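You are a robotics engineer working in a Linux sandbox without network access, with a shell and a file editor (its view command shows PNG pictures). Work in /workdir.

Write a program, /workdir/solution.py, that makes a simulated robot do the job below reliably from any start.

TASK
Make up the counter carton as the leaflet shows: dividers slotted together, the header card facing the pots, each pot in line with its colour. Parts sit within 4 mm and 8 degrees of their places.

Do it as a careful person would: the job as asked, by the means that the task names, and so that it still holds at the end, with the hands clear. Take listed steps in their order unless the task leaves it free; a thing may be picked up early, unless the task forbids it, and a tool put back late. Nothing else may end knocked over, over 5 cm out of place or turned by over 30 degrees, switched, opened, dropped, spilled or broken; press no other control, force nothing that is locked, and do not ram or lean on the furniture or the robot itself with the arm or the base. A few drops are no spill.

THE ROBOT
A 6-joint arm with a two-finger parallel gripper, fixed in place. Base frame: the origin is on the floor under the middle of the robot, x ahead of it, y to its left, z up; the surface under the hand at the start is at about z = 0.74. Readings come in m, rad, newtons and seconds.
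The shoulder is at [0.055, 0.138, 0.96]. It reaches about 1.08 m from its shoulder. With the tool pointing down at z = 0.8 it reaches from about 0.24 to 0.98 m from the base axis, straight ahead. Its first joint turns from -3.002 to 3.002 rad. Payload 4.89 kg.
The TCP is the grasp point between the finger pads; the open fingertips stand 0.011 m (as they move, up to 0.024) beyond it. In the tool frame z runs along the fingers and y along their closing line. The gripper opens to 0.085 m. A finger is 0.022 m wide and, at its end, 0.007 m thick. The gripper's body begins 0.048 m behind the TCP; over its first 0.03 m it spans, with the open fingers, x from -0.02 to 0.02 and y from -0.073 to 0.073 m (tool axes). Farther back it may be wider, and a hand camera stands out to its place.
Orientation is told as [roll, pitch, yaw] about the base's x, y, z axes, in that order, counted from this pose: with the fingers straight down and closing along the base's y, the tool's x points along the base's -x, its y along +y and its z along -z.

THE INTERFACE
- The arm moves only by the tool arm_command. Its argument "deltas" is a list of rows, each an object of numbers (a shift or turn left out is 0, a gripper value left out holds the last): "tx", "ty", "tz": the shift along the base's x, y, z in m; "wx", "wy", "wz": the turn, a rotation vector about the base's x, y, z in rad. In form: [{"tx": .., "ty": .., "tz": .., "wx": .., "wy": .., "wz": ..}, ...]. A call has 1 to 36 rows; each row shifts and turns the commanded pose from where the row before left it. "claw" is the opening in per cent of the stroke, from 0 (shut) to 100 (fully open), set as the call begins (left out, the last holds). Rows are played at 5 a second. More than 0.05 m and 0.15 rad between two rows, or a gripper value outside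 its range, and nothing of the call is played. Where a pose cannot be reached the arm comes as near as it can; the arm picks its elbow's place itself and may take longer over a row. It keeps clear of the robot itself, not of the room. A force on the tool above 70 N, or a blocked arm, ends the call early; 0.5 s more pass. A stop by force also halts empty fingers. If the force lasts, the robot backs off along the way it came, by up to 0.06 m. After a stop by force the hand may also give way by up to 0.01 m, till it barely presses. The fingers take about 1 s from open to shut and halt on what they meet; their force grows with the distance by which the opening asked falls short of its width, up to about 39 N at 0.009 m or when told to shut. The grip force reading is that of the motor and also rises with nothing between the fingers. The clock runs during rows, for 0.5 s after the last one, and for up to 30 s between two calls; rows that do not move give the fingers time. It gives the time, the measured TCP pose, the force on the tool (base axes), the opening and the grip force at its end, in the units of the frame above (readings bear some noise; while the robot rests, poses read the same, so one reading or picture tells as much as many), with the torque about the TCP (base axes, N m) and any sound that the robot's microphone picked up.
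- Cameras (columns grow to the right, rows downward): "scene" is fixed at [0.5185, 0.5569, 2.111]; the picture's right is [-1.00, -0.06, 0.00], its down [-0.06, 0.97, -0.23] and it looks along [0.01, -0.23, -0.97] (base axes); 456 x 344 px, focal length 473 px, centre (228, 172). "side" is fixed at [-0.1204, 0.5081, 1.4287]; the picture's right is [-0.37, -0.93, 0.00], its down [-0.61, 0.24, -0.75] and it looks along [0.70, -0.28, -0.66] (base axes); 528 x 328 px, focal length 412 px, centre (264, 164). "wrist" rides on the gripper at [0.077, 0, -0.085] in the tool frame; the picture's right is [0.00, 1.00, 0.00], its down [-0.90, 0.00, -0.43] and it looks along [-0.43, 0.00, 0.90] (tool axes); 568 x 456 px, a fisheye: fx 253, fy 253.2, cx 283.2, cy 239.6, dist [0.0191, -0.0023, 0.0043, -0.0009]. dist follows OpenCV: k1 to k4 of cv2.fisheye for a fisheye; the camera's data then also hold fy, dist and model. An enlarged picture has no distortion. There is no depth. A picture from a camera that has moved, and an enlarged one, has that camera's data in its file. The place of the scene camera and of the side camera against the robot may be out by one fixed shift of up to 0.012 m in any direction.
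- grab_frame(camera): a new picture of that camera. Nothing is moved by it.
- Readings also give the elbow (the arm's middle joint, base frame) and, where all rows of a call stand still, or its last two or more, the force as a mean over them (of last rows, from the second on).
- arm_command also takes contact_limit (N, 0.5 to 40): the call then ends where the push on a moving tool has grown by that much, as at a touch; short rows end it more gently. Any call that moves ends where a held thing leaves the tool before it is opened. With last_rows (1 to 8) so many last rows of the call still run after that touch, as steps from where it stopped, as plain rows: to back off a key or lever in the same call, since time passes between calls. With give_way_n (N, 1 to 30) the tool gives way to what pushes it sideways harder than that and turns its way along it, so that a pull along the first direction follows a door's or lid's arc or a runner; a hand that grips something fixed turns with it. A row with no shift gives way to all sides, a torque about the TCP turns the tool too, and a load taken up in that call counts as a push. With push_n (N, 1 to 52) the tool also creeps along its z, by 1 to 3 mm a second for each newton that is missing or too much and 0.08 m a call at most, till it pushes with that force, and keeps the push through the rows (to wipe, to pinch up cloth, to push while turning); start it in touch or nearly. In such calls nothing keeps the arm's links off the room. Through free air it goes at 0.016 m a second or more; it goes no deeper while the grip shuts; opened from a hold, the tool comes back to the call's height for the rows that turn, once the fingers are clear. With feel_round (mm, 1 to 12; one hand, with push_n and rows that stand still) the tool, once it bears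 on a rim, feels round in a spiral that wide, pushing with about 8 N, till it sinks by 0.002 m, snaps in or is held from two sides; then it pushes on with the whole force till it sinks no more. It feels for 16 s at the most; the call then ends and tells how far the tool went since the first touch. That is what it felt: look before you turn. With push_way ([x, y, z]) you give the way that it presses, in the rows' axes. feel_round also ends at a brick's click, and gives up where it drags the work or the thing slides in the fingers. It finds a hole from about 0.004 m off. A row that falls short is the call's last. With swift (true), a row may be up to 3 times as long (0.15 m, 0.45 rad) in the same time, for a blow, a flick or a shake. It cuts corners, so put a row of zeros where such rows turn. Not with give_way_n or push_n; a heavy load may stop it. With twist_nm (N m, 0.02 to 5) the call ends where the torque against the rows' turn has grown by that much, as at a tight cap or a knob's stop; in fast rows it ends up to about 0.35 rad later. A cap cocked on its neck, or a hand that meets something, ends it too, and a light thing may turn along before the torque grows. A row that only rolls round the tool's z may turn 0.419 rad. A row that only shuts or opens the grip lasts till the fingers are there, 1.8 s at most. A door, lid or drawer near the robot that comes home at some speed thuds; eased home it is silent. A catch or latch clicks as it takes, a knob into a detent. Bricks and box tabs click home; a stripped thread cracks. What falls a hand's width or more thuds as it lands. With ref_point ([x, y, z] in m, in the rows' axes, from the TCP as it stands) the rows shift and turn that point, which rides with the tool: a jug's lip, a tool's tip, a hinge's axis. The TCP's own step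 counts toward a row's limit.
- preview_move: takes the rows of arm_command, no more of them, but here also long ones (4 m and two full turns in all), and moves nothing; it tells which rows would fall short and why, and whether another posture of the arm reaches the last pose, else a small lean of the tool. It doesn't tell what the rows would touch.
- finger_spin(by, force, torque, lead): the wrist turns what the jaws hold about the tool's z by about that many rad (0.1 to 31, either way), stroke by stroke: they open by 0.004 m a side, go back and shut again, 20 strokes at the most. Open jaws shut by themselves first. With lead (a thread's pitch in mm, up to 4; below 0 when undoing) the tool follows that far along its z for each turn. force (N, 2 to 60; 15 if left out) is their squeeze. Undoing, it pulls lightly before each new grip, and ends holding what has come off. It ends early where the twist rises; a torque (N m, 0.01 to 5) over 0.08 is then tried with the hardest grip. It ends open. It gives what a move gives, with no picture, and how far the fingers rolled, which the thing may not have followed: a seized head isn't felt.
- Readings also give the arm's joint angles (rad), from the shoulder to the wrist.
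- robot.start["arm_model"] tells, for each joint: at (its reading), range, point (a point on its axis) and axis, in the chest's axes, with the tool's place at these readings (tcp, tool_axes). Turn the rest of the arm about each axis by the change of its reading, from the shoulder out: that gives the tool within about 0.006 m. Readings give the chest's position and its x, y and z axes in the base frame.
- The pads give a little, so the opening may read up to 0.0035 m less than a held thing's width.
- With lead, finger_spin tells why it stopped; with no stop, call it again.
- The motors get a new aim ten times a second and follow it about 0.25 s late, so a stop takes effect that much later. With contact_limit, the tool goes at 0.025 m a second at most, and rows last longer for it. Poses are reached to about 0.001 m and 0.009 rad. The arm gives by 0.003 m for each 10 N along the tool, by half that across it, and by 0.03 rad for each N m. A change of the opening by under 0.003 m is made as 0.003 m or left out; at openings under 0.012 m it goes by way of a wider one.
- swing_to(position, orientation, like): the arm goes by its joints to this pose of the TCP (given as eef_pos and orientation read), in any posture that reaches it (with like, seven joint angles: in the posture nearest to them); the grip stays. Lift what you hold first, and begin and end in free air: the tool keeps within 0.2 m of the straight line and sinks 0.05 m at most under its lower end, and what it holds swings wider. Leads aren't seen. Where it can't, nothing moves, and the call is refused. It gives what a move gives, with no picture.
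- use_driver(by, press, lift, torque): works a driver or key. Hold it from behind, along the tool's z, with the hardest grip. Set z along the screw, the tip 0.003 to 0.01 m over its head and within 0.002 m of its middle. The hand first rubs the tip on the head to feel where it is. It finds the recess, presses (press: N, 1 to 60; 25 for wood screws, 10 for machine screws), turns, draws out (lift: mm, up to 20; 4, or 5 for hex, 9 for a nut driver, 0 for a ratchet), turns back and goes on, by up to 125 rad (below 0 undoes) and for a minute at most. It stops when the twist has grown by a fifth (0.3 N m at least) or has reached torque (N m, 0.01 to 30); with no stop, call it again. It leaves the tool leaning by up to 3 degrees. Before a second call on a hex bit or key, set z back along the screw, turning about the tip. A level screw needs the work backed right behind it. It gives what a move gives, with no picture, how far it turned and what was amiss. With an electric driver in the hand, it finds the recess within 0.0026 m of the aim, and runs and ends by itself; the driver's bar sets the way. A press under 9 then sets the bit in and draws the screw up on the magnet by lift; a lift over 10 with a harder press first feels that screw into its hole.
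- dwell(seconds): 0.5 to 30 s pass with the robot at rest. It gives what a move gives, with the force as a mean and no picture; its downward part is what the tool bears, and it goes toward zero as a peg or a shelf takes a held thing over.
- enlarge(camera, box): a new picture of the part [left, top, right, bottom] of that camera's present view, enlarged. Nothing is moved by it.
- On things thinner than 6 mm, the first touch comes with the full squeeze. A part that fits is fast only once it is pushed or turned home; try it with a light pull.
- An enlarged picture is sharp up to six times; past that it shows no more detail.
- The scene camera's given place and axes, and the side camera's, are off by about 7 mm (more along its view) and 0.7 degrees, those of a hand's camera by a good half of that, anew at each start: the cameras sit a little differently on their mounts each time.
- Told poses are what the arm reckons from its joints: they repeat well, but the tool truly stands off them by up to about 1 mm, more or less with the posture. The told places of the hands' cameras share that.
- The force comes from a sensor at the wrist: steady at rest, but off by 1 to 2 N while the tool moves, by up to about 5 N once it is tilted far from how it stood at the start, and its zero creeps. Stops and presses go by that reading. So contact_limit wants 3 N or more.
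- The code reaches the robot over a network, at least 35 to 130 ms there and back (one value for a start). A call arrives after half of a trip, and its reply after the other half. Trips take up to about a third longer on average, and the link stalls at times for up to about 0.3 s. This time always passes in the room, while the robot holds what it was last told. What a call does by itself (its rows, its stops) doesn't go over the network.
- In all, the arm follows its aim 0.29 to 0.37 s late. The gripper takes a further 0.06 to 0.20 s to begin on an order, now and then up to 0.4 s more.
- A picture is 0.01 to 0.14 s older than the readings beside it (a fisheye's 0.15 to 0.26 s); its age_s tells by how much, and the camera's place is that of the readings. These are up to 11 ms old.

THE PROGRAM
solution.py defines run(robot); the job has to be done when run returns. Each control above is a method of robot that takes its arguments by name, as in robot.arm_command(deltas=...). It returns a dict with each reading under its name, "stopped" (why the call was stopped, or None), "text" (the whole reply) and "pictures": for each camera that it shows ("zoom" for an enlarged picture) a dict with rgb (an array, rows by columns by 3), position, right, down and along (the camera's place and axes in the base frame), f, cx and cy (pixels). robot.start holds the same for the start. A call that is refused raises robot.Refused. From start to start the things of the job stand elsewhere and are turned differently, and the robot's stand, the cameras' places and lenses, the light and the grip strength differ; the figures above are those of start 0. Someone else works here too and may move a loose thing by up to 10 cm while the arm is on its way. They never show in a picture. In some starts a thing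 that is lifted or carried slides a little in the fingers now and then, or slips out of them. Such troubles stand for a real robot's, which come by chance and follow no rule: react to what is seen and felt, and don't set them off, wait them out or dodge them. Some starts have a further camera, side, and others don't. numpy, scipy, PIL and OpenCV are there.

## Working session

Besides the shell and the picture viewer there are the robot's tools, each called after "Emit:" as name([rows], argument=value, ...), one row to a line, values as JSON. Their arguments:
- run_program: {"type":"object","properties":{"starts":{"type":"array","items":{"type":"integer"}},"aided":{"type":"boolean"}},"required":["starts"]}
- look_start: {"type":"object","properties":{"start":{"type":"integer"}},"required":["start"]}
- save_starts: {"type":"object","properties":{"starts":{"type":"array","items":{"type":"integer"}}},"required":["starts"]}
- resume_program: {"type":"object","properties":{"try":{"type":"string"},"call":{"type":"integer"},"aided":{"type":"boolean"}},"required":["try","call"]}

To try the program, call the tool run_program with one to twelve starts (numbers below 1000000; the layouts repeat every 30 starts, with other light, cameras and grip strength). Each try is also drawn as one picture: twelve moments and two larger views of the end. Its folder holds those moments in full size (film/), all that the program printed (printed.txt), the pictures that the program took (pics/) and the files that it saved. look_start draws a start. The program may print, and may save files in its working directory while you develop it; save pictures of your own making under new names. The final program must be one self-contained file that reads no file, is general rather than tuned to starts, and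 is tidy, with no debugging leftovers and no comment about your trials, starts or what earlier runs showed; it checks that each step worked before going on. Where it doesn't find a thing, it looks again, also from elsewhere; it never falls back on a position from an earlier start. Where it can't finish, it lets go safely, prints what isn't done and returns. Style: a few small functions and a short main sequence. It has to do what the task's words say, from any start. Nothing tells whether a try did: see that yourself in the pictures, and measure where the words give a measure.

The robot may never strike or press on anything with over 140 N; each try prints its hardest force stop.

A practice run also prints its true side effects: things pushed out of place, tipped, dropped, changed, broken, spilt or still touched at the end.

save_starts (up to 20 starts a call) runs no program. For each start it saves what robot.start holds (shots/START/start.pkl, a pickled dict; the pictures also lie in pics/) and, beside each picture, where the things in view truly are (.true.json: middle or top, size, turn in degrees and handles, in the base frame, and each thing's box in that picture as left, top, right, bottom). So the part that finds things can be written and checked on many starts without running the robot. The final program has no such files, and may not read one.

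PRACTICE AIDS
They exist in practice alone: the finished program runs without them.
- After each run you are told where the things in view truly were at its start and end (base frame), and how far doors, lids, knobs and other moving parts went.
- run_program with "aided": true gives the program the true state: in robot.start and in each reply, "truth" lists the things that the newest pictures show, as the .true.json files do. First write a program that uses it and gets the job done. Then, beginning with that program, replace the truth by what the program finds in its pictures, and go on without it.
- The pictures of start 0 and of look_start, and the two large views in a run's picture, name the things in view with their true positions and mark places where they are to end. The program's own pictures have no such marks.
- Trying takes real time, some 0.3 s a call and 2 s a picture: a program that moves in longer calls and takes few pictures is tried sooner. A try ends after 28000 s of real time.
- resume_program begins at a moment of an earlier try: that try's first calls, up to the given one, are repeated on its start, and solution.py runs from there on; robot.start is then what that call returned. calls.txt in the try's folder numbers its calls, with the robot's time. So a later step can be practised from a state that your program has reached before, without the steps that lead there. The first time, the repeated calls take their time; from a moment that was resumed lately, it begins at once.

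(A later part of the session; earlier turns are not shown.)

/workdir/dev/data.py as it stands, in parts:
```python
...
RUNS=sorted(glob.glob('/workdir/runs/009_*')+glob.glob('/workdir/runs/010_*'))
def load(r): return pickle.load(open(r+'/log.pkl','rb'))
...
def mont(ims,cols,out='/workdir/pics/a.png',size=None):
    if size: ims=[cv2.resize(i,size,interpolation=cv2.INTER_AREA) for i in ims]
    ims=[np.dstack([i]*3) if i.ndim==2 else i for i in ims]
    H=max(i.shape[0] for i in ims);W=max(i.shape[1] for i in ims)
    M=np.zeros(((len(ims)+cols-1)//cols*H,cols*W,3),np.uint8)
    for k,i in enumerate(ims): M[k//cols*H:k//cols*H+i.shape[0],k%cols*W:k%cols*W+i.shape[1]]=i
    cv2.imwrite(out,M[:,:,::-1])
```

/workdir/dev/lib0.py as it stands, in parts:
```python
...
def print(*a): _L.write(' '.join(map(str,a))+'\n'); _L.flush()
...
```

```bash
cd /workdir && ls . dev dev/src runs && cat dev/build.sh && cat dev/src/*.py
```

```text
.:
dev
pics
runs
shots
solution.py
start0

dev:
build.sh
cal.pkl
data.py
e1.py
e2.py
e3.py
e4.py
layouts.py
lib0.py
mont.py
sl.py
sol.py
src
t1.py
t2.py
t3.py
t4.py
t5.py
t6.py
t7.py

dev/src:
10_head.py
20_geom.py
30_view.py
40_carton.py
50_pots.py

runs:
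002_start1
004_start0
005_start0
006_start0
007_start0
008_start6
009_start1
009_start2
009_start3
009_start4
010_start1006
010_start11
010_start118
010_start13
010_start17
010_start50
010_start7
010_start86
#!/bin/bash
cd /workdir/dev; cat src/*.py > sol.py
"""Makes up the counter carton: long dividers, short dividers, red, blue and yellow pots, header card.

Lengths are in mm. A pose is a 4 x 4 matrix in the base frame. The carton's frame has its origin on the
board under the middle cell, x to the right along the long walls and y toward the header's pocket.
"""
from collections import namedtuple
from itertools import product

import cv2
import numpy as np
from scipy.ndimage import gaussian_filter1d, map_coordinates
from scipy.spatial.transform import Rotation

X, Y, Z = np.eye(3)
DEG = np.pi / 180
norm = np.linalg.norm

TABLE_Z = 740.0
BOARD_THICK = 9.0
BOARD = (-390, -210), (390, 120)                # corners, in the carton's frame
CARTON = (-84, -72), (84, 79)
FLOOR, WALL_TOP, BACK_TOP = 4.0, 43.0, 51.0

POT_HALF, LID_RADIUS, BODY_RADIUS = 30.0, 19.0, 18.0
BAND, LID = (-18.0, 0.0), (16.0, 30.0)          # coloured stretches, along the axis from the pot's middle
COLOURS = ("red", "blue", "yellow")             # columns from left to right, as on the header
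COLUMN_PITCH, ROW_PITCH = 55.0, 47.0

Pot = namedtuple("Pot", "colour pose score")


class Trouble(Exception):
    """A step that cannot be finished."""


# ---------------------------------------------------------------- geometry

def pose(place=(0, 0, 0), turn=(0, 0, 0)):
    """The pose(s) with these places and rotation vectors."""
    place, turn = np.broadcast_arrays(np.asarray(place, float), np.asarray(turn, float))
    out = np.tile(np.eye(4), place.shape[:-1] + (1, 1))
    out[..., :3, :3] = Rotation.from_rotvec(turn.reshape(-1, 3).copy()).as_matrix().reshape(place.shape + (3,))
    out[..., :3, 3] = place
    return out


def place_of(frame):
    return frame[..., :3, 3]


def axis_of(frame, index=2):
    return frame[..., :3, index]


def turn_of(frame):
    return Rotation.from_matrix(frame[..., :3, :3]).as_rotvec()


def inverse(frame):
    return np.linalg.inv(frame)


def shifted(frame, by):
    return pose(by) @ frame


def apply(frame, points):
    """Points given in a frame (or in each of a stack of frames), told in its parent."""
    points = np.asarray(points, float)
    if frame.ndim == 2:
        return points @ frame[:3, :3].T + frame[:3, 3]
    return points @ np.swapaxes(frame[:, :3, :3], 1, 2) + frame[:, None, :3, 3]


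def unit(vectors):
    return vectors / (norm(vectors, axis=-1, keepdims=True) + 1e-12)


def angle_between(a, b):
    return np.arccos(np.clip(np.sum(a * b, -1), -1, 1))


def swing(a, b):
    """The shortest rotation vector that takes direction a to direction b."""
    return unit(np.cross(a, b) + 1e-9 * X) * angle_between(a, b)[..., None]


def wrap(angle):
    return (angle + np.pi) % (2 * np.pi) - np.pi


def box_distance(points, low, high):
    """Signed distance from an axis-aligned box."""
    beyond = np.maximum(np.subtract(low, points), np.subtract(points, high))
    return norm(np.maximum(beyond, 0), axis=-1) + np.minimum(beyond.max(-1), 0)


# ---------------------------------------------------------------- pictures

class View:
    """A picture with its camera; mount is the camera's true pose in its told frame."""

    def __init__(self, picture, mount=np.eye(4)):
        self.rgb = cv2.GaussianBlur(np.asarray(picture["rgb"], np.float32), (0, 0), 0.7)
        self.told = pose(1000 * np.asarray(picture["position"]))
        axes = np.transpose([picture["right"], picture["down"], picture["along"]])
        self.told[:3, :3] = Rotation.from_matrix(axes).as_matrix()
        self.camera = self.told @ mount
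        self.bend = picture["dist"] if picture.get("model") == "fisheye" else None
        self.focal = np.array([picture["f"], picture.get("fy", picture["f"])])
        self.centre = np.array([picture["cx"], picture["cy"]]) - 0.6

    def project(self, points, camera=None):
        local = apply(inverse(self.camera if camera is None else camera), points)
        if self.bend is None:
            return self.centre + self.focal * local[..., :2] / np.maximum(local[..., 2:], 1e-3)
        off = np.arctan2(norm(local[..., :2], axis=-1, keepdims=True), local[..., 2:])
        return self.centre + self.focal * unit(local[..., :2]) * off * np.polyval([*self.bend[::-1], 1], off ** 2)

    def ray(self, pixel):
        flat = (np.asarray(pixel) - self.centre) / self.focal
        if self.bend is None:
            return self.camera[:3, :3] @ unit(np.append(flat, 1))
        off = norm(flat)
        for _ in range(5):
            off = norm(flat) / np.polyval([*self.bend[::-1], 1], off ** 2)
        return self.camera[:3, :3] @ np.append(unit(flat) * np.sin(off), np.cos(off))

    def shows(self, pixels, margin=0):
        return np.all((pixels >= margin) & (pixels <= np.array(self.rgb.shape[1::-1]) - 1 - margin), -1)


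def sample(image, pixels):
    if image.ndim == 3:
        return np.stack([sample(image[..., k], pixels) for k in range(image.shape[2])], -1)
    return map_coordinates(image, [pixels[..., 1], pixels[..., 0]], order=1, mode="nearest")


def ramp(values, low, high):
    return np.clip((values - low) / (high - low), 0, 1)


def edge(start, end, outward, count):
    """Points of a straight outline, each as (place, tangent, outward direction)."""
    places = np.linspace(start, end, count)
    return np.stack(np.broadcast_arrays(places, unit(np.subtract(end, start)), np.asarray(outward, float)), 1)


def edge_normals(view, frame, outline):
    """Where the outline's points are in the picture, and their outward normals there."""
    pixels, ahead, outside = (view.project(apply(frame, outline[:, 0] + 0.2 * step))
                              for step in (0, outline[:, 1], outline[:, 2]))
    normals = unit(ahead - pixels)[..., ::-1] * (1, -1)
    return pixels, normals * np.sign(np.sum(normals * (outside - pixels), -1, keepdims=True))


def find_edges(view, image, frame, outline, reach):
    """For each outline point, the pixel within reach along its normal where the image falls most steeply."""
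    pixels, normals = edge_normals(view, frame, outline)
    steps = np.arange(-reach - 2, reach + 2.1, 0.5)
    profiles = sample(image, pixels[:, None] + steps[:, None] * normals[:, None])
    fall = -gaussian_filter1d(profiles, 1.5, axis=1, order=1)
    best = 3 + np.argmax((fall * np.exp(-0.3 * (steps / reach) ** 2))[:, 3:-3], 1)
    before, peak, after = (fall[np.arange(len(best)), best + k] for k in (-1, 0, 1))
    shift = steps[best] + np.clip(0.25 * (after - before) / np.maximum(2 * peak - before - after, 1e-6), -0.5, 0.5)
    found = pixels + shift[:, None] * normals
    good = (peak > 0.03) & view.shows(found, 4)
    return outline[good, 0], found[good], normals[good]


def fit_outline(views, images, frame, outline_of, slack, reaches, mount_slack=0):
    """Moves frame until the thing's outline lies on the edges of the images (1 on the thing, 0 beside it).

    slack tells how far it may shift and turn in its own axes, mount_slack the same for the camera on its mount.
    reaches are the search distances, round by round. Gives the frame, the mount and the share of outline seen.
    """
    mount = inverse(views[0].told) @ views[0].camera
    scale = np.concatenate([slack, np.broadcast_to(mount_slack, 6)])
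    free = np.flatnonzero(scale)

    def moved(change):
        change = (change * scale).reshape(4, 3)
        return frame @ pose(*change[:2]), mount @ pose(*change[2:])

    def misfit(change):
        thing, seat = moved(change)
        return np.concatenate([np.sum((view.project(apply(thing, points), view.told @ seat) - found) * normals, 1)
                               for view, (points, found, normals) in zip(views, edges)])

    change = np.zeros(12)
    for reach in reaches:
        thing, seat = moved(change)
        edges, total = [], 0
        for view, image in zip(views, images):
            view.camera = view.told @ seat
            eye = place_of(inverse(thing) @ view.camera)
            outline, span = outline_of(eye), max(2.0, reach * view.focal[0] / norm(eye))
            edges.append(find_edges(view, image, thing, outline, span))
            total += len(outline)
        for width in (span, span / 3, span / 6):
            errors = misfit(change)
            slopes = np.stack([(misfit(change + 1e-3 * np.eye(12)[k]) - errors) / 1e-3 for k in free], 1)
            weighted = slopes.T / (1 + (errors / max(width, 0.6)) ** 2) ** 2
            change[free] -= np.linalg.solve(weighted @ slopes + np.eye(len(free)), weighted @ errors + change[free])
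    return *moved(change), np.sum(np.abs(misfit(change)) < 1.2) / max(total, 1)


# ---------------------------------------------------------------- finding the carton

def woodiness(rgb):
    red, green, blue = np.moveaxis(rgb + 8, -1, 0)
    return ramp(red / blue, 1.15, 1.3) * ramp(red / green, 1.6, 1.4) * ramp(red, 50, 80)


def navy(rgb):
    red, _, blue = np.moveaxis(rgb + 8, -1, 0)
    return ramp(blue / red, 1.2, 1.45) * ramp(red, 125, 100)


def spot_carton(views):
    """The carton's rough pose, from a map of the table top matched with a navy box on a wooden board."""
    cell = 6.0
    ground = np.stack(np.meshgrid(np.arange(-300, 1600, cell), np.arange(-1200, 1200, cell),
                                  [TABLE_Z + 20], indexing="ij"), -1)[:, :, 0]
    layers, looks = 0, 1e-3
    for view in views:
        pixels = view.project(ground)
        rgb, seen = sample(view.rgb, pixels), view.shows(pixels)[..., None]
        layers, looks = layers + seen * np.dstack([woodiness(rgb), navy(rgb)]), looks + seen
    layers = (layers / looks).astype(np.float32)
    half = 78
    around = ground[:2 * half + 1, :2 * half + 1] - ground[half, half]
    best, found = 0.75, None
    for yaw in np.arange(0, 360, 3) * DEG:
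        local = apply(pose(turn=-yaw * Z), around)[..., :2]
        off_board, off_carton = box_distance(local, *BOARD), box_distance(local, *CARTON)
        board, beside, carton, rim = (mask / mask.sum() for mask in (
            (off_board < 0) & (off_carton > 0), abs(off_board - 20) < 20, off_carton < 0, abs(off_carton - 20) < 20))
        match = cv2.matchTemplate(layers, np.dstack([board - beside, carton - rim]).astype(np.float32), cv2.TM_CCORR)
        if match.max() > best:
            row, column = np.unravel_index(match.argmax(), match.shape)
            best, found = match.max(), pose([*ground[row + half, column + half, :2], TABLE_Z + BOARD_THICK], yaw * Z)
    return found


def carton_outline(eye):
    """The outer top edges of those walls whose outer faces are hidden from the eye."""
    (left, front), (right, back) = CARTON
    outline = np.concatenate([edge((left + 4, front, WALL_TOP), (right - 4, front, WALL_TOP), -Y, 40),
                              edge((left + 4, back, BACK_TOP), (right - 4, back, BACK_TOP), Y, 40),
                              edge((left, front + 4, WALL_TOP), (left, back - 8, WALL_TOP), -X, 40),
                              edge((right, front + 4, WALL_TOP), (right, back - 8, WALL_TOP), X, 40)])
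    return outline[np.sum((eye - outline[:, 0]) * outline[:, 2], 1) < -3]


def fit_carton(views, carton, slack, reaches, mount_slack=0):
    images = [-view.rgb[..., 0] / np.percentile(view.rgb[..., 0], 85) for view in views]
    return fit_outline(views, images, carton, carton_outline, slack, reaches, mount_slack)


# ---------------------------------------------------------------- finding pots

def tint(view, colour, carton=None):
    """How much each pixel has a pot's colour. Over the navy carton, blue has to be bright as well."""
    red, green, blue = np.moveaxis(np.log(view.rgb + 8), -1, 0)
    if colour == "red":
        return ramp(red - green, 0.38, 0.6) * ramp(green - blue, 0.5, 0.3)
    if colour == "yellow":
        return ramp(green - blue, 0.42, 0.7) * ramp(red - green, 0.5, 0.35)
    gate = np.ones_like(red)
    if carton is not None:
        corners = np.array(list(product(*zip(*CARTON), (0, BACK_TOP))))
        skin = view.project(apply(carton, (corners[:, None] + corners).reshape(-1, 3) / 2))
        cv2.fillConvexPoly(gate, cv2.convexHull(np.clip(skin, -5000, 5000).astype(np.int32)), 0)
        strength = (view.rgb[..., 2] - view.rgb[..., 0]) / np.percentile(view.rgb[..., 0], 85)
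        gate = np.maximum(gate, ramp(strength, 0.26, 0.38))
    return ramp(blue - red, 0.35, 0.65) * gate


def pot_samples(frames, eye):
    """For pots at these poses: coloured points, white points and points just beside, with their weights."""
    middle, up = place_of(frames)[:, None], axis_of(frames)[:, None]
    facing = np.sum(unit(eye - middle) * up, -1)
    across = unit(np.cross(up, eye - middle))
    toward = np.cross(across, up)

    def points(radius, heights, angles):
        height, angle = np.array(list(product(heights, angles)), float).T[..., None]
        out = np.cos(angle * DEG) * toward + np.sin(angle * DEG) * across
        return middle + height * up + radius * out, out

    def side(*heights):
        places, out = points(BODY_RADIUS, heights, (-55, -25, 0, 25, 55))
        return places, np.maximum(np.sum(out * unit(eye - places), -1) - 0.1, 0)

    def fixed(weight, *where):
        places = points(*where)[0]
        return places, np.broadcast_to(np.maximum(weight, 0), places.shape[:2])

    circle = range(0, 360, 20)
    coloured = side(-14, -9, -4, 20, 26), fixed(facing, 15, [POT_HALF], circle)
    white = side(-24, 4, 8, 12), fixed(-facing, 12, [-POT_HALF], circle)
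    beside = (fixed(1.0, 23, (-9, 8, 23), (-90, 90)), fixed(facing > 0, 23, [POT_HALF + 2], range(120, 241, 30)),
              fixed(facing <= 0, 21, [POT_HALF + 4], range(-60, 61, 30)),
              fixed(facing > 0, 28, [-POT_HALF], range(-60, 61, 30)))
    return [[np.concatenate(part, 1) for part in zip(*group)] for group in (coloured, white, beside)]


def pot_scores(views, tints, frames):
    """How well pots at these poses explain the colour in the views: near 1 for a true pot."""
    sums, weights = np.zeros((2, 3, len(frames)))
    for view, image in zip(views, tints):
        lit = ramp(view.rgb.max(-1), 30, 55)
        for k, (places, weight) in enumerate(pot_samples(frames, place_of(view.camera))):
            pixels = view.project(places)
            weight = weight * view.shows(pixels) * sample(lit, pixels)
            sums[k] += np.sum(weight * sample(image, pixels), 1)
            weights[k] += weight.sum(1)
    return (1, -0.8, -0.7) @ (sums / (weights + 1.5))


def pot_outline(eye):
    """The visible borders of a pot's coloured parts, in its own frame."""
    bearing, parts = np.arctan2(eye[1], eye[0]), []
    for radius, (low, high) in ((BODY_RADIUS, BAND), (LID_RADIUS, LID)):
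        limb = np.arccos(min(radius / norm(eye[:2]), 1))
        near, far = np.linspace(-0.85, 0.85, 14) * limb, np.linspace(limb, 2 * np.pi - limb, 24)
        top_seen = high == POT_HALF and eye[2] > high
        arcs = [(high, far, 1, 0)] if top_seen else []
        if norm(eye[:2]) - radius > 0.15 * norm(eye):
            arcs += [(low, near, 0, -1)] + [(high, near, 0, 1)] * (not top_seen)
            for angle in (bearing - limb, bearing + limb):
                out = np.cos(angle) * X + np.sin(angle) * Y
                parts.append(edge(radius * out + (low + 2) * Z, radius * out + (high - 2) * Z, out, 4))
        elif high == POT_HALF:
            arcs.append((low, near if top_seen else far, 1, 0))
        for height, angles, radial, axial in arcs:
            out = np.outer(np.cos(bearing + angles), X) + np.outer(np.sin(bearing + angles), Y)
            parts.append(np.stack([radius * out + height * Z, np.cross(Z, out), radial * out + axial * Z], 1))
    return np.concatenate(parts)


def fit_pot(views, tints, colour, frame, slack):
    frame = fit_outline(views, tints, frame, pot_outline, slack, (7, 4, 2, 2))[0]
    return Pot(colour, frame, pot_scores(views, tints, frame[None])[0])


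def resting_poses(carton, spots):
    """The poses in which a pot could rest at these spots (x and y in the carton's frame)."""
    off_board, off_carton = box_distance(spots, *BOARD), box_distance(spots, *CARTON)
    floors = ((-BOARD_THICK, off_board > 0), (0, (off_board < 5) & (off_carton > 10)),
              (FLOOR, off_carton < -15), (WALL_TOP, off_carton < 5), (FLOOR + 2 * POT_HALF, off_carton < -5))
    feet = np.concatenate([np.insert(spots[where], 2, height, 1) for height, where in floors])
    lying = pose(LID_RADIUS * Z, np.outer(np.arange(0, 360, 20) * DEG, Z)) @ pose(turn=90 * DEG * Y)
    attitudes = np.concatenate([pose(POT_HALF * Z, [0 * X, np.pi * X]), lying])
    return (carton @ pose(feet)[:, None] @ attitudes).reshape(-1, 4, 4)


def find_pots(views, carton, colour, near=None):
    """The pots of one colour in the views, on the whole work area or only near a place."""
    tints = [tint(view, colour, carton) for view in views]
    spots = np.mgrid[-480:560:7, -260:280:7].reshape(2, -1).T.astype(float)
    places = apply(carton, np.insert(spots, 2, 40, 1))
    keep = np.ones(len(spots), bool) if near is None else norm((places - near)[:, :2], axis=1) < 130
    hints = [sample(cv2.dilate(image, np.ones((21, 21))), view.project(places)) for view, image in zip(views, tints)]
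    frames = resting_poses(carton, spots[keep & (np.max(hints, 0) > 0.6)])
    if not len(frames):
        return []
    lids = apply(frames, [20 * Z])[:, 0]
    frames = frames[np.max([sample(cv2.blur(image, (9, 9)), view.project(lids))
                            for view, image in zip(views, tints)], 0) > 0.3]
    scores, pots = pot_scores(views, tints, frames), []
    for _ in range(12):
        if not len(scores) or scores.max() < 0.4:
            break
        frame = frames[scores.argmax()]
        slack = (5, 5, 0.2, 0.004, 0.004, 0) if abs(axis_of(frame)[2]) > 0.7 else (0.2, 5, 5, 0.2, 0.004, 0)
        pot = fit_pot(views, tints, colour, frame, slack)
        if pot.score > 0.5 and all(norm(place_of(pot.pose) - place_of(other.pose)) > 30 for other in pots):
            pots.append(pot)
        scores[norm((place_of(frames) - place_of(frame))[:, :2], axis=1) < 32] = 0
    return pots
```

```bash
cd /workdir && cat dev/lib0.py dev/e4.py dev/data.py dev/t7.py dev/t4.py
```

```text
import numpy as np, pickle, cv2
from scipy.spatial.transform import Rotation as Rot
_L=open('log.txt','w')
def print(*a): _L.write(' '.join(map(str,a))+'\n'); _L.flush()
R0=np.diag([-1.,1,-1]); Z=np.array([0,0,1.]); U=np.array([1,-1,0])/2**.5; V=np.array([1,1,0])/2**.5
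def project(pic,P):
    P=np.atleast_2d(P)-pic['position']
    c=np.stack([P@pic['right'],P@pic['down'],P@pic['along']],-1)
    if pic.get('model')=='fisheye':
        r=np.hypot(c[...,0],c[...,1])+1e-12; t=np.arctan2(r,c[...,2]); k=pic['dist']
        td=t*(1+k[0]*t**2+k[1]*t**4+k[2]*t**6+k[3]*t**8)
        return np.stack([pic['cx']+pic['f']*td*c[...,0]/r,pic['cy']+pic['fy']*td*c[...,1]/r],-1)
    return np.stack([pic['cx']+pic['f']*c[...,0]/c[...,2],pic['cy']+pic['f']*c[...,1]/c[...,2]],-1)
def ypr(yaw,pitch=0,roll=0): return Rot.from_euler('xyz',[roll,pitch,yaw],degrees=True)
class Arm:
    def __init__(s,robot): s.robot=robot; s.r=robot.start; s.log=[]; s.w=dict(f=253.,fy=253.2,cx=283.2,cy=239.6,dist=[0.0191,-0.0023,0.0043,-0.0009],model='fisheye'); s.w.update(robot.start['pictures'].get('wrist',{})); s.truth=robot.start.get('truth')
    def pose(s): return np.array(s.r['eef_pos']), Rot.from_euler('xyz',s.r['orientation'])
    def move(s,p,R=None,step=0.045,settle=2,**kw):
        p0,r0=s.pose(); d=np.array(p)-p0; w=((R if R is not None else r0)*r0.inv()).as_rotvec()
        n=int(max(np.linalg.norm(d)/step,np.linalg.norm(w)/0.14))+1
        rows=[dict(tx=d[0]/n,ty=d[1]/n,tz=d[2]/n,wx=w[0]/n,wy=w[1]/n,wz=w[2]/n)]*n+[{}]*settle
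        for i in range(0,len(rows),36):
            s.r=s.robot.arm_command(deltas=rows[i:i+36],**kw)
            if s.r['stopped']: break
        s.show('move')
        return s.r
    def show(s,t):
        r=s.r; print(t,r['clock'],r['eef_pos'],r['orientation'],'F',r['wrist_force'],r.get('mean force'),'T',r['wrist_torque'],'gap',r['finger_gap'],r['grip_force'],r['stopped'],{k:v for k,v in r.items() if 'sound' in k or 'heard' in k})
    def grip(s,gap,n=1):
        s.r=s.robot.arm_command(deltas=[{}]*n,claw=float(np.clip(gap/0.085*100,0,100))); s.show('grip'); return s.r
    def cam(s):
        p,R=s.pose(); M=R.as_matrix()@R0; c=dict(s.w)
        c.update(position=p+M@[.0758,0,-.0842],right=M@[0,1,0],down=M@[-.903,0,-.429],along=M@[-.429,0,.903]); return c
    def keep(s,r,k,tag):
        pic=r['pictures'][k]; s.truth=r.get('truth') or s.truth
        s.log.append(dict(tag=tag,pic=pic,pos=s.r['eef_pos'],ori=s.r['orientation'],gap=s.r['finger_gap'],truth=r.get('truth'),q=s.r['joint angles'])); return pic
    def grab(s,cam='wrist',tag=''): return s.keep(s.robot.grab_frame(camera=cam),cam,tag)
    def zoom(s,P,rad,tag='',cam='wrist'):
        c=s.cam() if cam=='wrist' else s.robot.start['pictures'][cam]
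        uv=project(c,P)[0]; h=rad/np.linalg.norm(P-c['position'])*c['f']; H,W=c['rgb'].shape[:2] if 'rgb' in c else (456,568)
        box=[int(max(0,uv[0]-h)),int(max(0,uv[1]-h)),int(min(W,uv[0]+h)),int(min(H,uv[1]+h))]
        try: r=s.robot.enlarge(camera=cam,box=box)
        except s.robot.Refused as e: print('refused',e); return
        print('zoom',tag,box,r['text']); return s.keep(r,'zoom',tag)
    def view(s,P,R,dist,off=-12):
        M=R.as_matrix()@R0; a=np.radians(25.4+off); d=M@[-np.sin(a),0,np.cos(a)]
        return s.move(P-dist*d-M@[.0758,0,-.0842],R)
    def save(s,n='log.pkl'): pickle.dump(s.log,open(n,'wb'))
def run(robot):
    a=Arm(robot); rng=np.random.default_rng(0)
    m=robot.start['arm_model']
    c=[np.array(robot.start['eef_pos']),Rot.from_matrix(np.array(m['tool_axes']).T@R0)]
    held=[None]
    def go(p,R=None,step=.04,settle=2,**kw):
        R=c[1] if R is None else R
        D=np.r_[p-c[0],(R*c[1].inv()).as_rotvec()]
        n=min(34,int(max(np.linalg.norm(D[:3])/step,np.linalg.norm(D[3:])/0.14))+1)
        d=np.diff(np.round(np.linspace(0,1,n+1)[:,None]*D,4),axis=0)
        a.r=robot.arm_command(deltas=[dict(zip(('tx','ty','tz','wx','wy','wz'),map(float,r))) for r in d]+[{}]*settle,**kw)
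        for r in d: c[:]=c[0]+r[:3],Rot.from_rotvec(r[3:])*c[1]
        q,S=a.pose()
        if a.r['stopped'] or np.linalg.norm(q-c[0])>.003:
            print('   STOP',a.r['clock'],np.round((q-p)*1000,1),a.r['wrist_force'],str(a.r['stopped'])[:70]); c[:]=q,S
        ex=[l for l in a.r['text'].split('\n') if l.split(':')[0] not in KNOWN and not l.startswith('stopped')]
        if ex: print('   EXTRA',a.r['clock'],ex)
        if held[0]:
            t=near(held[0],q)
            if t:
                o=np.round((S.as_matrix()@R0).T@(t['centre']-q)*1000)
                print('   held',a.r['clock'],o,t['tilt'],t['foot_top_z'],a.r['finger_gap'],a.r['grip_force'])
    KNOWN=set(robot.start)|{'mean force',"joints allow a turn about the tool's z of"}
    def near(n,p):
        L=[t for t in (a.r.get('truth') or []) if n in t['name']]
        return min(L,key=lambda t:np.linalg.norm(t['centre']-p)) if L else None
    def fine(p,R):
        for i in range(12):
            go(p,R); q,S=a.pose(); e=R.inv().apply(q-p); w=(R.inv()*S).as_rotvec()
            if abs(e[1]+.04*w[0])+abs(w[2])*.08<.0004+i*.00004 and abs(e[0])<.0006 or i==11: break
            go(p+rng.uniform(-.002,.002,3)+.002*Z,Rot.from_rotvec(rng.uniform(-.02,.02,3))*R,settle=0)
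        print('  fine',i)
    h=np.array([t for t in a.truth if 'header' in t['name']][0]['centre']); B=h+.353*U-.02*V
    B=(round((B@U-.015)/.05)*.05+.015)*U+(round((B@V-.02)/.05)*.05+.02)*V+.749*Z; P=lambda u,v,z:B+(u*U+v*V+z*Z)/1000
    def loc(t): q=(np.array(t['centre'])-B)*1000; return np.round([q@U,q@V,q[2]],1)
    def rep(n,p): t=near(n,p); print('RESULT',n,(loc(t),t['yaw'],t['tilt']) if t else None)
    go(np.r_[c[0][:2],1.06]); go(P(60,20,310),ypr(45)); a.grab(tag='over'); a.grab('scene','over')
    go(P(250,20,270),ypr(45)); a.grab(tag='over')
    for y in (135,45,-45,-125):
        go(P(0,48,170),ypr(y)); a.grab(tag='cal'); a.zoom(P(0,48,44),.10,'cal')
    for R in (ypr(-45,-25),ypr(45,0,25),ypr(45,20,0)):
        go(P(0,48,44)+R.apply([0,0,.14]),R); a.grab(tag='cal'); a.zoom(P(0,48,44),.10,'cal')
    def card(n,u,v,top,tu,tv,yaw):
        print('CARD',n)
        go(np.r_[c[0][:2],.749+.19]); go(P(u,v,max(190,top+100)),ypr(45),claw=100); a.grab(tag='rack'); a.zoom(P(u,v,top),.09,'rack')
        go(P(u,v,top+50),claw=20); t=near(n,P(u,v,top/2)); print('  at',loc(t),t['yaw'],t['tilt']); u,v,_=loc(t)
        go(P(u,v,top+4),contact_limit=6,step=.005); a.grip(0); held[0]=n
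        go(P(u,v,top+30),step=.008); go(P(u,v,top+85)); a.grab(tag='held')
        go(P(tu,tv,top+85),ypr(yaw)); go(P(tu,tv,top+62)); held[0]=None; fine(P(tu,tv,top+62),ypr(yaw)); held[0]=n; a.grab(tag='above'); a.zoom(c[0]+c[1].apply([-.055,0,-.004]),.032,'abovez'); a.zoom(c[0]+c[1].apply([.06,0,-.004]),.035,'abovefar')
        go(P(tu,tv,top+4),contact_limit=5,step=.003); held[0]=None
        a.grip(.014); go(P(tu,tv,top+60)); go(P(0,48,max(170,top+60)),claw=100); a.grab(tag='after'); go(c[0]); rep(n,P(tu,tv,top/2)); rep('counter',B)
    card('long',-200,20,38,0,68.5,-45)
    go(P(-354,20,190),ypr(45),claw=25); a.grab(tag='hdr'); go(P(-354,20,160)); go(P(-354,20,129),contact_limit=6,step=.005); a.grip(0); held[0]='header'
    go(P(-352,20,131)); go(P(-352,125,131),step=.005,contact_limit=10); go(P(-352,125,126),step=.002,contact_limit=4); held[0]=None; a.grip(.02); go(P(-352,125,190)); rep('header',B)
    hd=loc(near('header',B))
    card('long',-300,20,38,0,21.5,-45)
    card('short',-150,20,38,27.5,45,45)
    card('short',-250,20,38,-27.5,45,45)
    for col,u in (('red',-55),('blue',0),('yellow',55)):
        for v in (92,45,-2):
            go(P(150,0,250),ypr(45),claw=100); a.grab(tag='survey'); go(c[0])
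            L=[t for t in a.r['truth'] if col in t['name'] and t['tilt']<10 and not (abs(loc(t)[0])<85 and abs(loc(t)[1]-45)<70) and np.hypot(t['centre'][0]-.06,t['centre'][1])<.9]
            if not L: continue
            t=L[0]; print('POT',col,loc(t))
            for k in range(3):
                p=np.array(t['centre']); others=[np.array(o['centre']) for o in a.r['truth'] if 'pot' in o['name'] and o is not t]+[P(x,y,30) for x in np.linspace(-65,65,5) for y in np.linspace(-10,105,5)]
                yaw=max(range(-60,91,15),key=lambda y:min(.065,min(np.linalg.norm(p+ypr(y).apply([0,s*.04,0])-o) for o in others for s in (-1,1)))-abs(y)*1e-5)
                go(p+.085*Z,ypr(yaw),claw=75); a.grab(tag='pot'); go(c[0]); t=near(col,p)
                if np.linalg.norm(t['centre']-p)<.003: break
                print('  MOVED',loc(t),t['tilt'])
            go(p+.034*Z,step=.005,contact_limit=6); a.grip(.03); held[0]=col
            go(p+.125*Z); a.grab(tag='potheld'); go(P(u,v,155),ypr(5)); go(P(u,v,120)); a.grab(tag='potabove')
            go(P(u,v,60),step=.004,contact_limit=5); held[0]=None; a.grip(.044); go(P(u,v,130),step=.02); rep(col,P(u,v,34))
    go(P(250,0,250),ypr(45),claw=100); a.grab(tag='survey'); a.grab('scene','survey');go(c[0])
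    for t in [t for t in a.r['truth'] if 'pot' in t['name'] and not (abs(loc(t)[0])<85 and abs(loc(t)[1]-45)<70)]:
        p=np.array(t['centre']); r=np.hypot(p[0]-.06,p[1]); az=np.degrees(np.arctan2(p[1],p[0]-.06)); R=ypr(az,-np.clip((r-.89)/.004,0,45))
        go(p+R.apply([0,0,.10]),R); a.grab(tag='lying'); a.zoom(p,.05,'lying'); go(P(250,0,250),ypr(45))
    card('header',hd[0],hd[1],125,0,119,-45)
    a.grab('scene','end'); a.zoom(P(0,48,50),.13,'end','scene'); a.save()
import pickle,glob,numpy as np,cv2
np.set_printoptions(precision=2,suppress=True,linewidth=200)
U=np.array([1,-1,0])/2**.5; V=np.array([1,1,0])/2**.5; Z=np.array([0,0,1.])
RUNS=sorted(glob.glob('/workdir/runs/009_*')+glob.glob('/workdir/runs/010_*'))
def load(r): return pickle.load(open(r+'/log.pkl','rb'))
def board(L):
    for e in L:
        for t in e['truth'] or []:
            if 'board' in t['name']:
                B=np.array(t['centre']); return (round((B@U-.015)/.05)*.05+.015)*U+(round((B@V-.02)/.05)*.05+.02)*V+.749*Z
def mont(ims,cols,out='/workdir/pics/a.png',size=None):
    if size: ims=[cv2.resize(i,size,interpolation=cv2.INTER_AREA) for i in ims]
    ims=[np.dstack([i]*3) if i.ndim==2 else i for i in ims]
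    H=max(i.shape[0] for i in ims);W=max(i.shape[1] for i in ims)
    M=np.zeros(((len(ims)+cols-1)//cols*H,cols*W,3),np.uint8)
    for k,i in enumerate(ims): M[k//cols*H:k//cols*H+i.shape[0],k%cols*W:k%cols*W+i.shape[1]]=i
    cv2.imwrite(out,M[:,:,::-1])
from data import *
from sol import *
import time,sys
cal=pickle.load(open('cal.pkl','rb'))
for r in RUNS:
    L=load(r); c,m=cal[r]
    W=[e for e in L if e['pic'].get('model')=='fisheye']
    sets=[[e for e in W if e['tag']=='over']]+[[e] for e in W if e['tag']=='survey'][-1:]
    for es in sets:
        vs=[View(e['pic'],m) for e in es]; T={tuple(t['centre']):t for e in es for t in e['truth'] if 'pot' in t['name']}
        t0=time.time(); P=[p for col in COLOURS for p in find_pots(vs,c,col)]; dt=time.time()-t0
        good=[];fp=[];err=[]
        for p in P:
            k=min(T,key=lambda k:norm(np.array(k)*1000-place_of(p.pose))) if T else None
            d=norm(np.array(k)*1000-place_of(p.pose)) if T else 99
            if d<8 and p.colour in T[k]['name'] and abs(angle_between(axis_of(p.pose),Z)/DEG-T[k]['tilt'])<10: good.append(p.score);err.append(d);T.pop(k)
            else: fp.append((p.colour[0],np.round(place_of(inverse(c)@p.pose)).tolist(),round(float(p.score),2),round(float(p.pose[2,2]),1)))
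        print(r[-6:],len(es),f'{dt:.1f}s n={len(good)} min={min(good):.2f} err={max(err):.1f}','FP',fp,'MISS',[(t['name'][0],np.round(apply(inverse(c),np.array(k)*1000)).tolist(),t['tilt']) for k,t in T.items()])
from data import *
from sol import *
out={}
for r in RUNS:
    L=load(r); B=board(L); C=pose((B+.045*V)*1000,-45*DEG*Z)
    vs=[View(e['pic']) for e in L if e['tag']=='cal'][1::2]
    c,m,q=fit_carton(vs,C,[20,20,5,0,0,0],[15,8,3,1,1],[5,5,5,.02,.02,.02]); out[r]=(c,m)
pickle.dump(out,open('cal.pkl','wb'))
ims=[]
for r in [RUNS[5],RUNS[7],RUNS[8]]:
    L=load(r); g=lambda t,i:[e for e in L if e['tag']==t][i]['pic']['rgb']
    ims+=[g('rack',3),g('rack',9),g('abovez',1),g('abovez',2),g('after',3)]
mont(ims,5,size=(380,380))
```

```bash
cd /workdir/dev && ./build.sh && cat > v1.py <<'E'
from data import *
L=load(RUNS[5]); g=lambda t,i:[e for e in L if e['tag']==t][i]['pic']['rgb']
print(RUNS[5])
ims=[g('over',0),g('over',2),g('rack',0),g('rack',1),g('held',0),g('above',0),g('above',2),g('after',3),g('pot',0),g('potheld',0),g('potabove',3),g('survey',-2)]
mont(ims,4,size=(480,386))
E
python v1.py; cat ../shots/3/pics/*wrist*.true.json | head -c 2500; ls ../shots/3 ../shots/3/pics; nproc
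```

```text
/workdir/runs/010_start11
{"time_s": 0.0, "things": [{"name": "long divider", "centre": [0.463, 0.301, 0.768], "size": [0.16, 0.003, 0.038], "yaw": -135.0, "tilt": 0, "foot_top_z": [0.749, 0.787], "box": [460, 55, 522, 155]}, {"name": "short divider", "centre": [0.499, 0.265, 0.768], "size": [0.136, 0.003, 0.038], "yaw": -135.0, "tilt": 0, "foot_top_z": [0.749, 0.787], "box": [446, 82, 503, 167]}, {"name": "long divider", "centre": [0.392, 0.371, 0.768], "size": [0.16, 0.003, 0.038], "yaw": -135.0, "tilt": 0, "foot_top_z": [0.749, 0.787], "box": [488, 22, 552, 128]}, {"name": "short divider", "centre": [0.428, 0.336, 0.768], "size": [0.136, 0.003, 0.038], "yaw": -135.0, "tilt": 0, "foot_top_z": [0.749, 0.787], "box": [479, 45, 536, 135]}, {"name": "red bolt pot", "centre": [0.922, -0.144, 0.758], "size": [0.038, 0.038, 0.06], "yaw": 45.0, "tilt": 90, "foot_top_z": [0.736, 0.781], "box": [201, 330, 236, 361]}, {"name": "red bolt pot", "centre": [0.751, -0.041, 0.779], "size": [0.038, 0.038, 0.06], "yaw": 72.0, "tilt": 0, "foot_top_z": [0.749, 0.809], "box": [252, 264, 279, 307]}, {"name": "red bolt pot", "centre": [0.478, 0.075, 0.779], "size": [0.038, 0.038, 0.06], "yaw": -108.0, "tilt": 0, "foot_top_z": [0.749, 0.809], "box": [340, 65, 391, 108]}, {"name": "blue nut pot", "centre": [0.688, -0.097, 0.779], "size": [0.038, 0.038, 0.06], "yaw": 12.0, "tilt": 0, "foot_top_z": [0.749, 0.809], "box": [207, 226, 242, 270]}, {"name": "blue nut pot", "centre": [0.66, 0.013, 0.779], "size": [0.038, 0.038, 0.06], "yaw": 169.0, "tilt": 0, "foot_top_z": [0.749, 0.809], "box": [291, 208, 323, 252]}, {"name": "blue nut pot", "centre": [0.599, -0.063, 0.779], "size": [0.038, 0.038, 0.06], "yaw": -80.0, "tilt": 0, "foot_top_z": [0.749, 0.809], "box": [226, 165, 264, 205]},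 {"name": "yellow washer pot", "centre": [0.773, 0.185, 0.779], "size": [0.038, 0.038, 0.06], "yaw": -40.0, "tilt": 0, "foot_top_z": [0.749, 0.809], "box": [387, 274, 423, 313]}, {"name": "yellow washer pot", "centre": [0.547, -0.011, 0.779], "size": [0.038, 0.038, 0.06], "yaw": 81.0, "tilt": 0, "foot_top_z": [0.749, 0.809], "box": [271, 125, 308, 160]}, {"name": "yellow washer pot", "centre": [0.714, -0.187, 0.779], "size": [0.038, 0.038, 0.06], "yaw": 3.0, "tilt": 0, "foot_top_z": [0.749, 0.809], "box": [150, 242, 187, 284]}, {"name": "header card", "centre": [0.355, 0.409, 0.811], "size": [0.16, 0.003, 0.125], "yaw": 45.0, "tilt": 1, "foot_top_z": [0.749, 0.874], "box": [500, 9, 561, 114]}, {"name": "carton kit board", "centre../shots/3:
pics
start.pkl

../shots/3/pics:
000_scene.json
000_scene.png
000_scene.true.json
000_side.json
000_side.png
000_side.true.json
000_wrist.json
000_wrist.png
000_wrist.true.json
2
```

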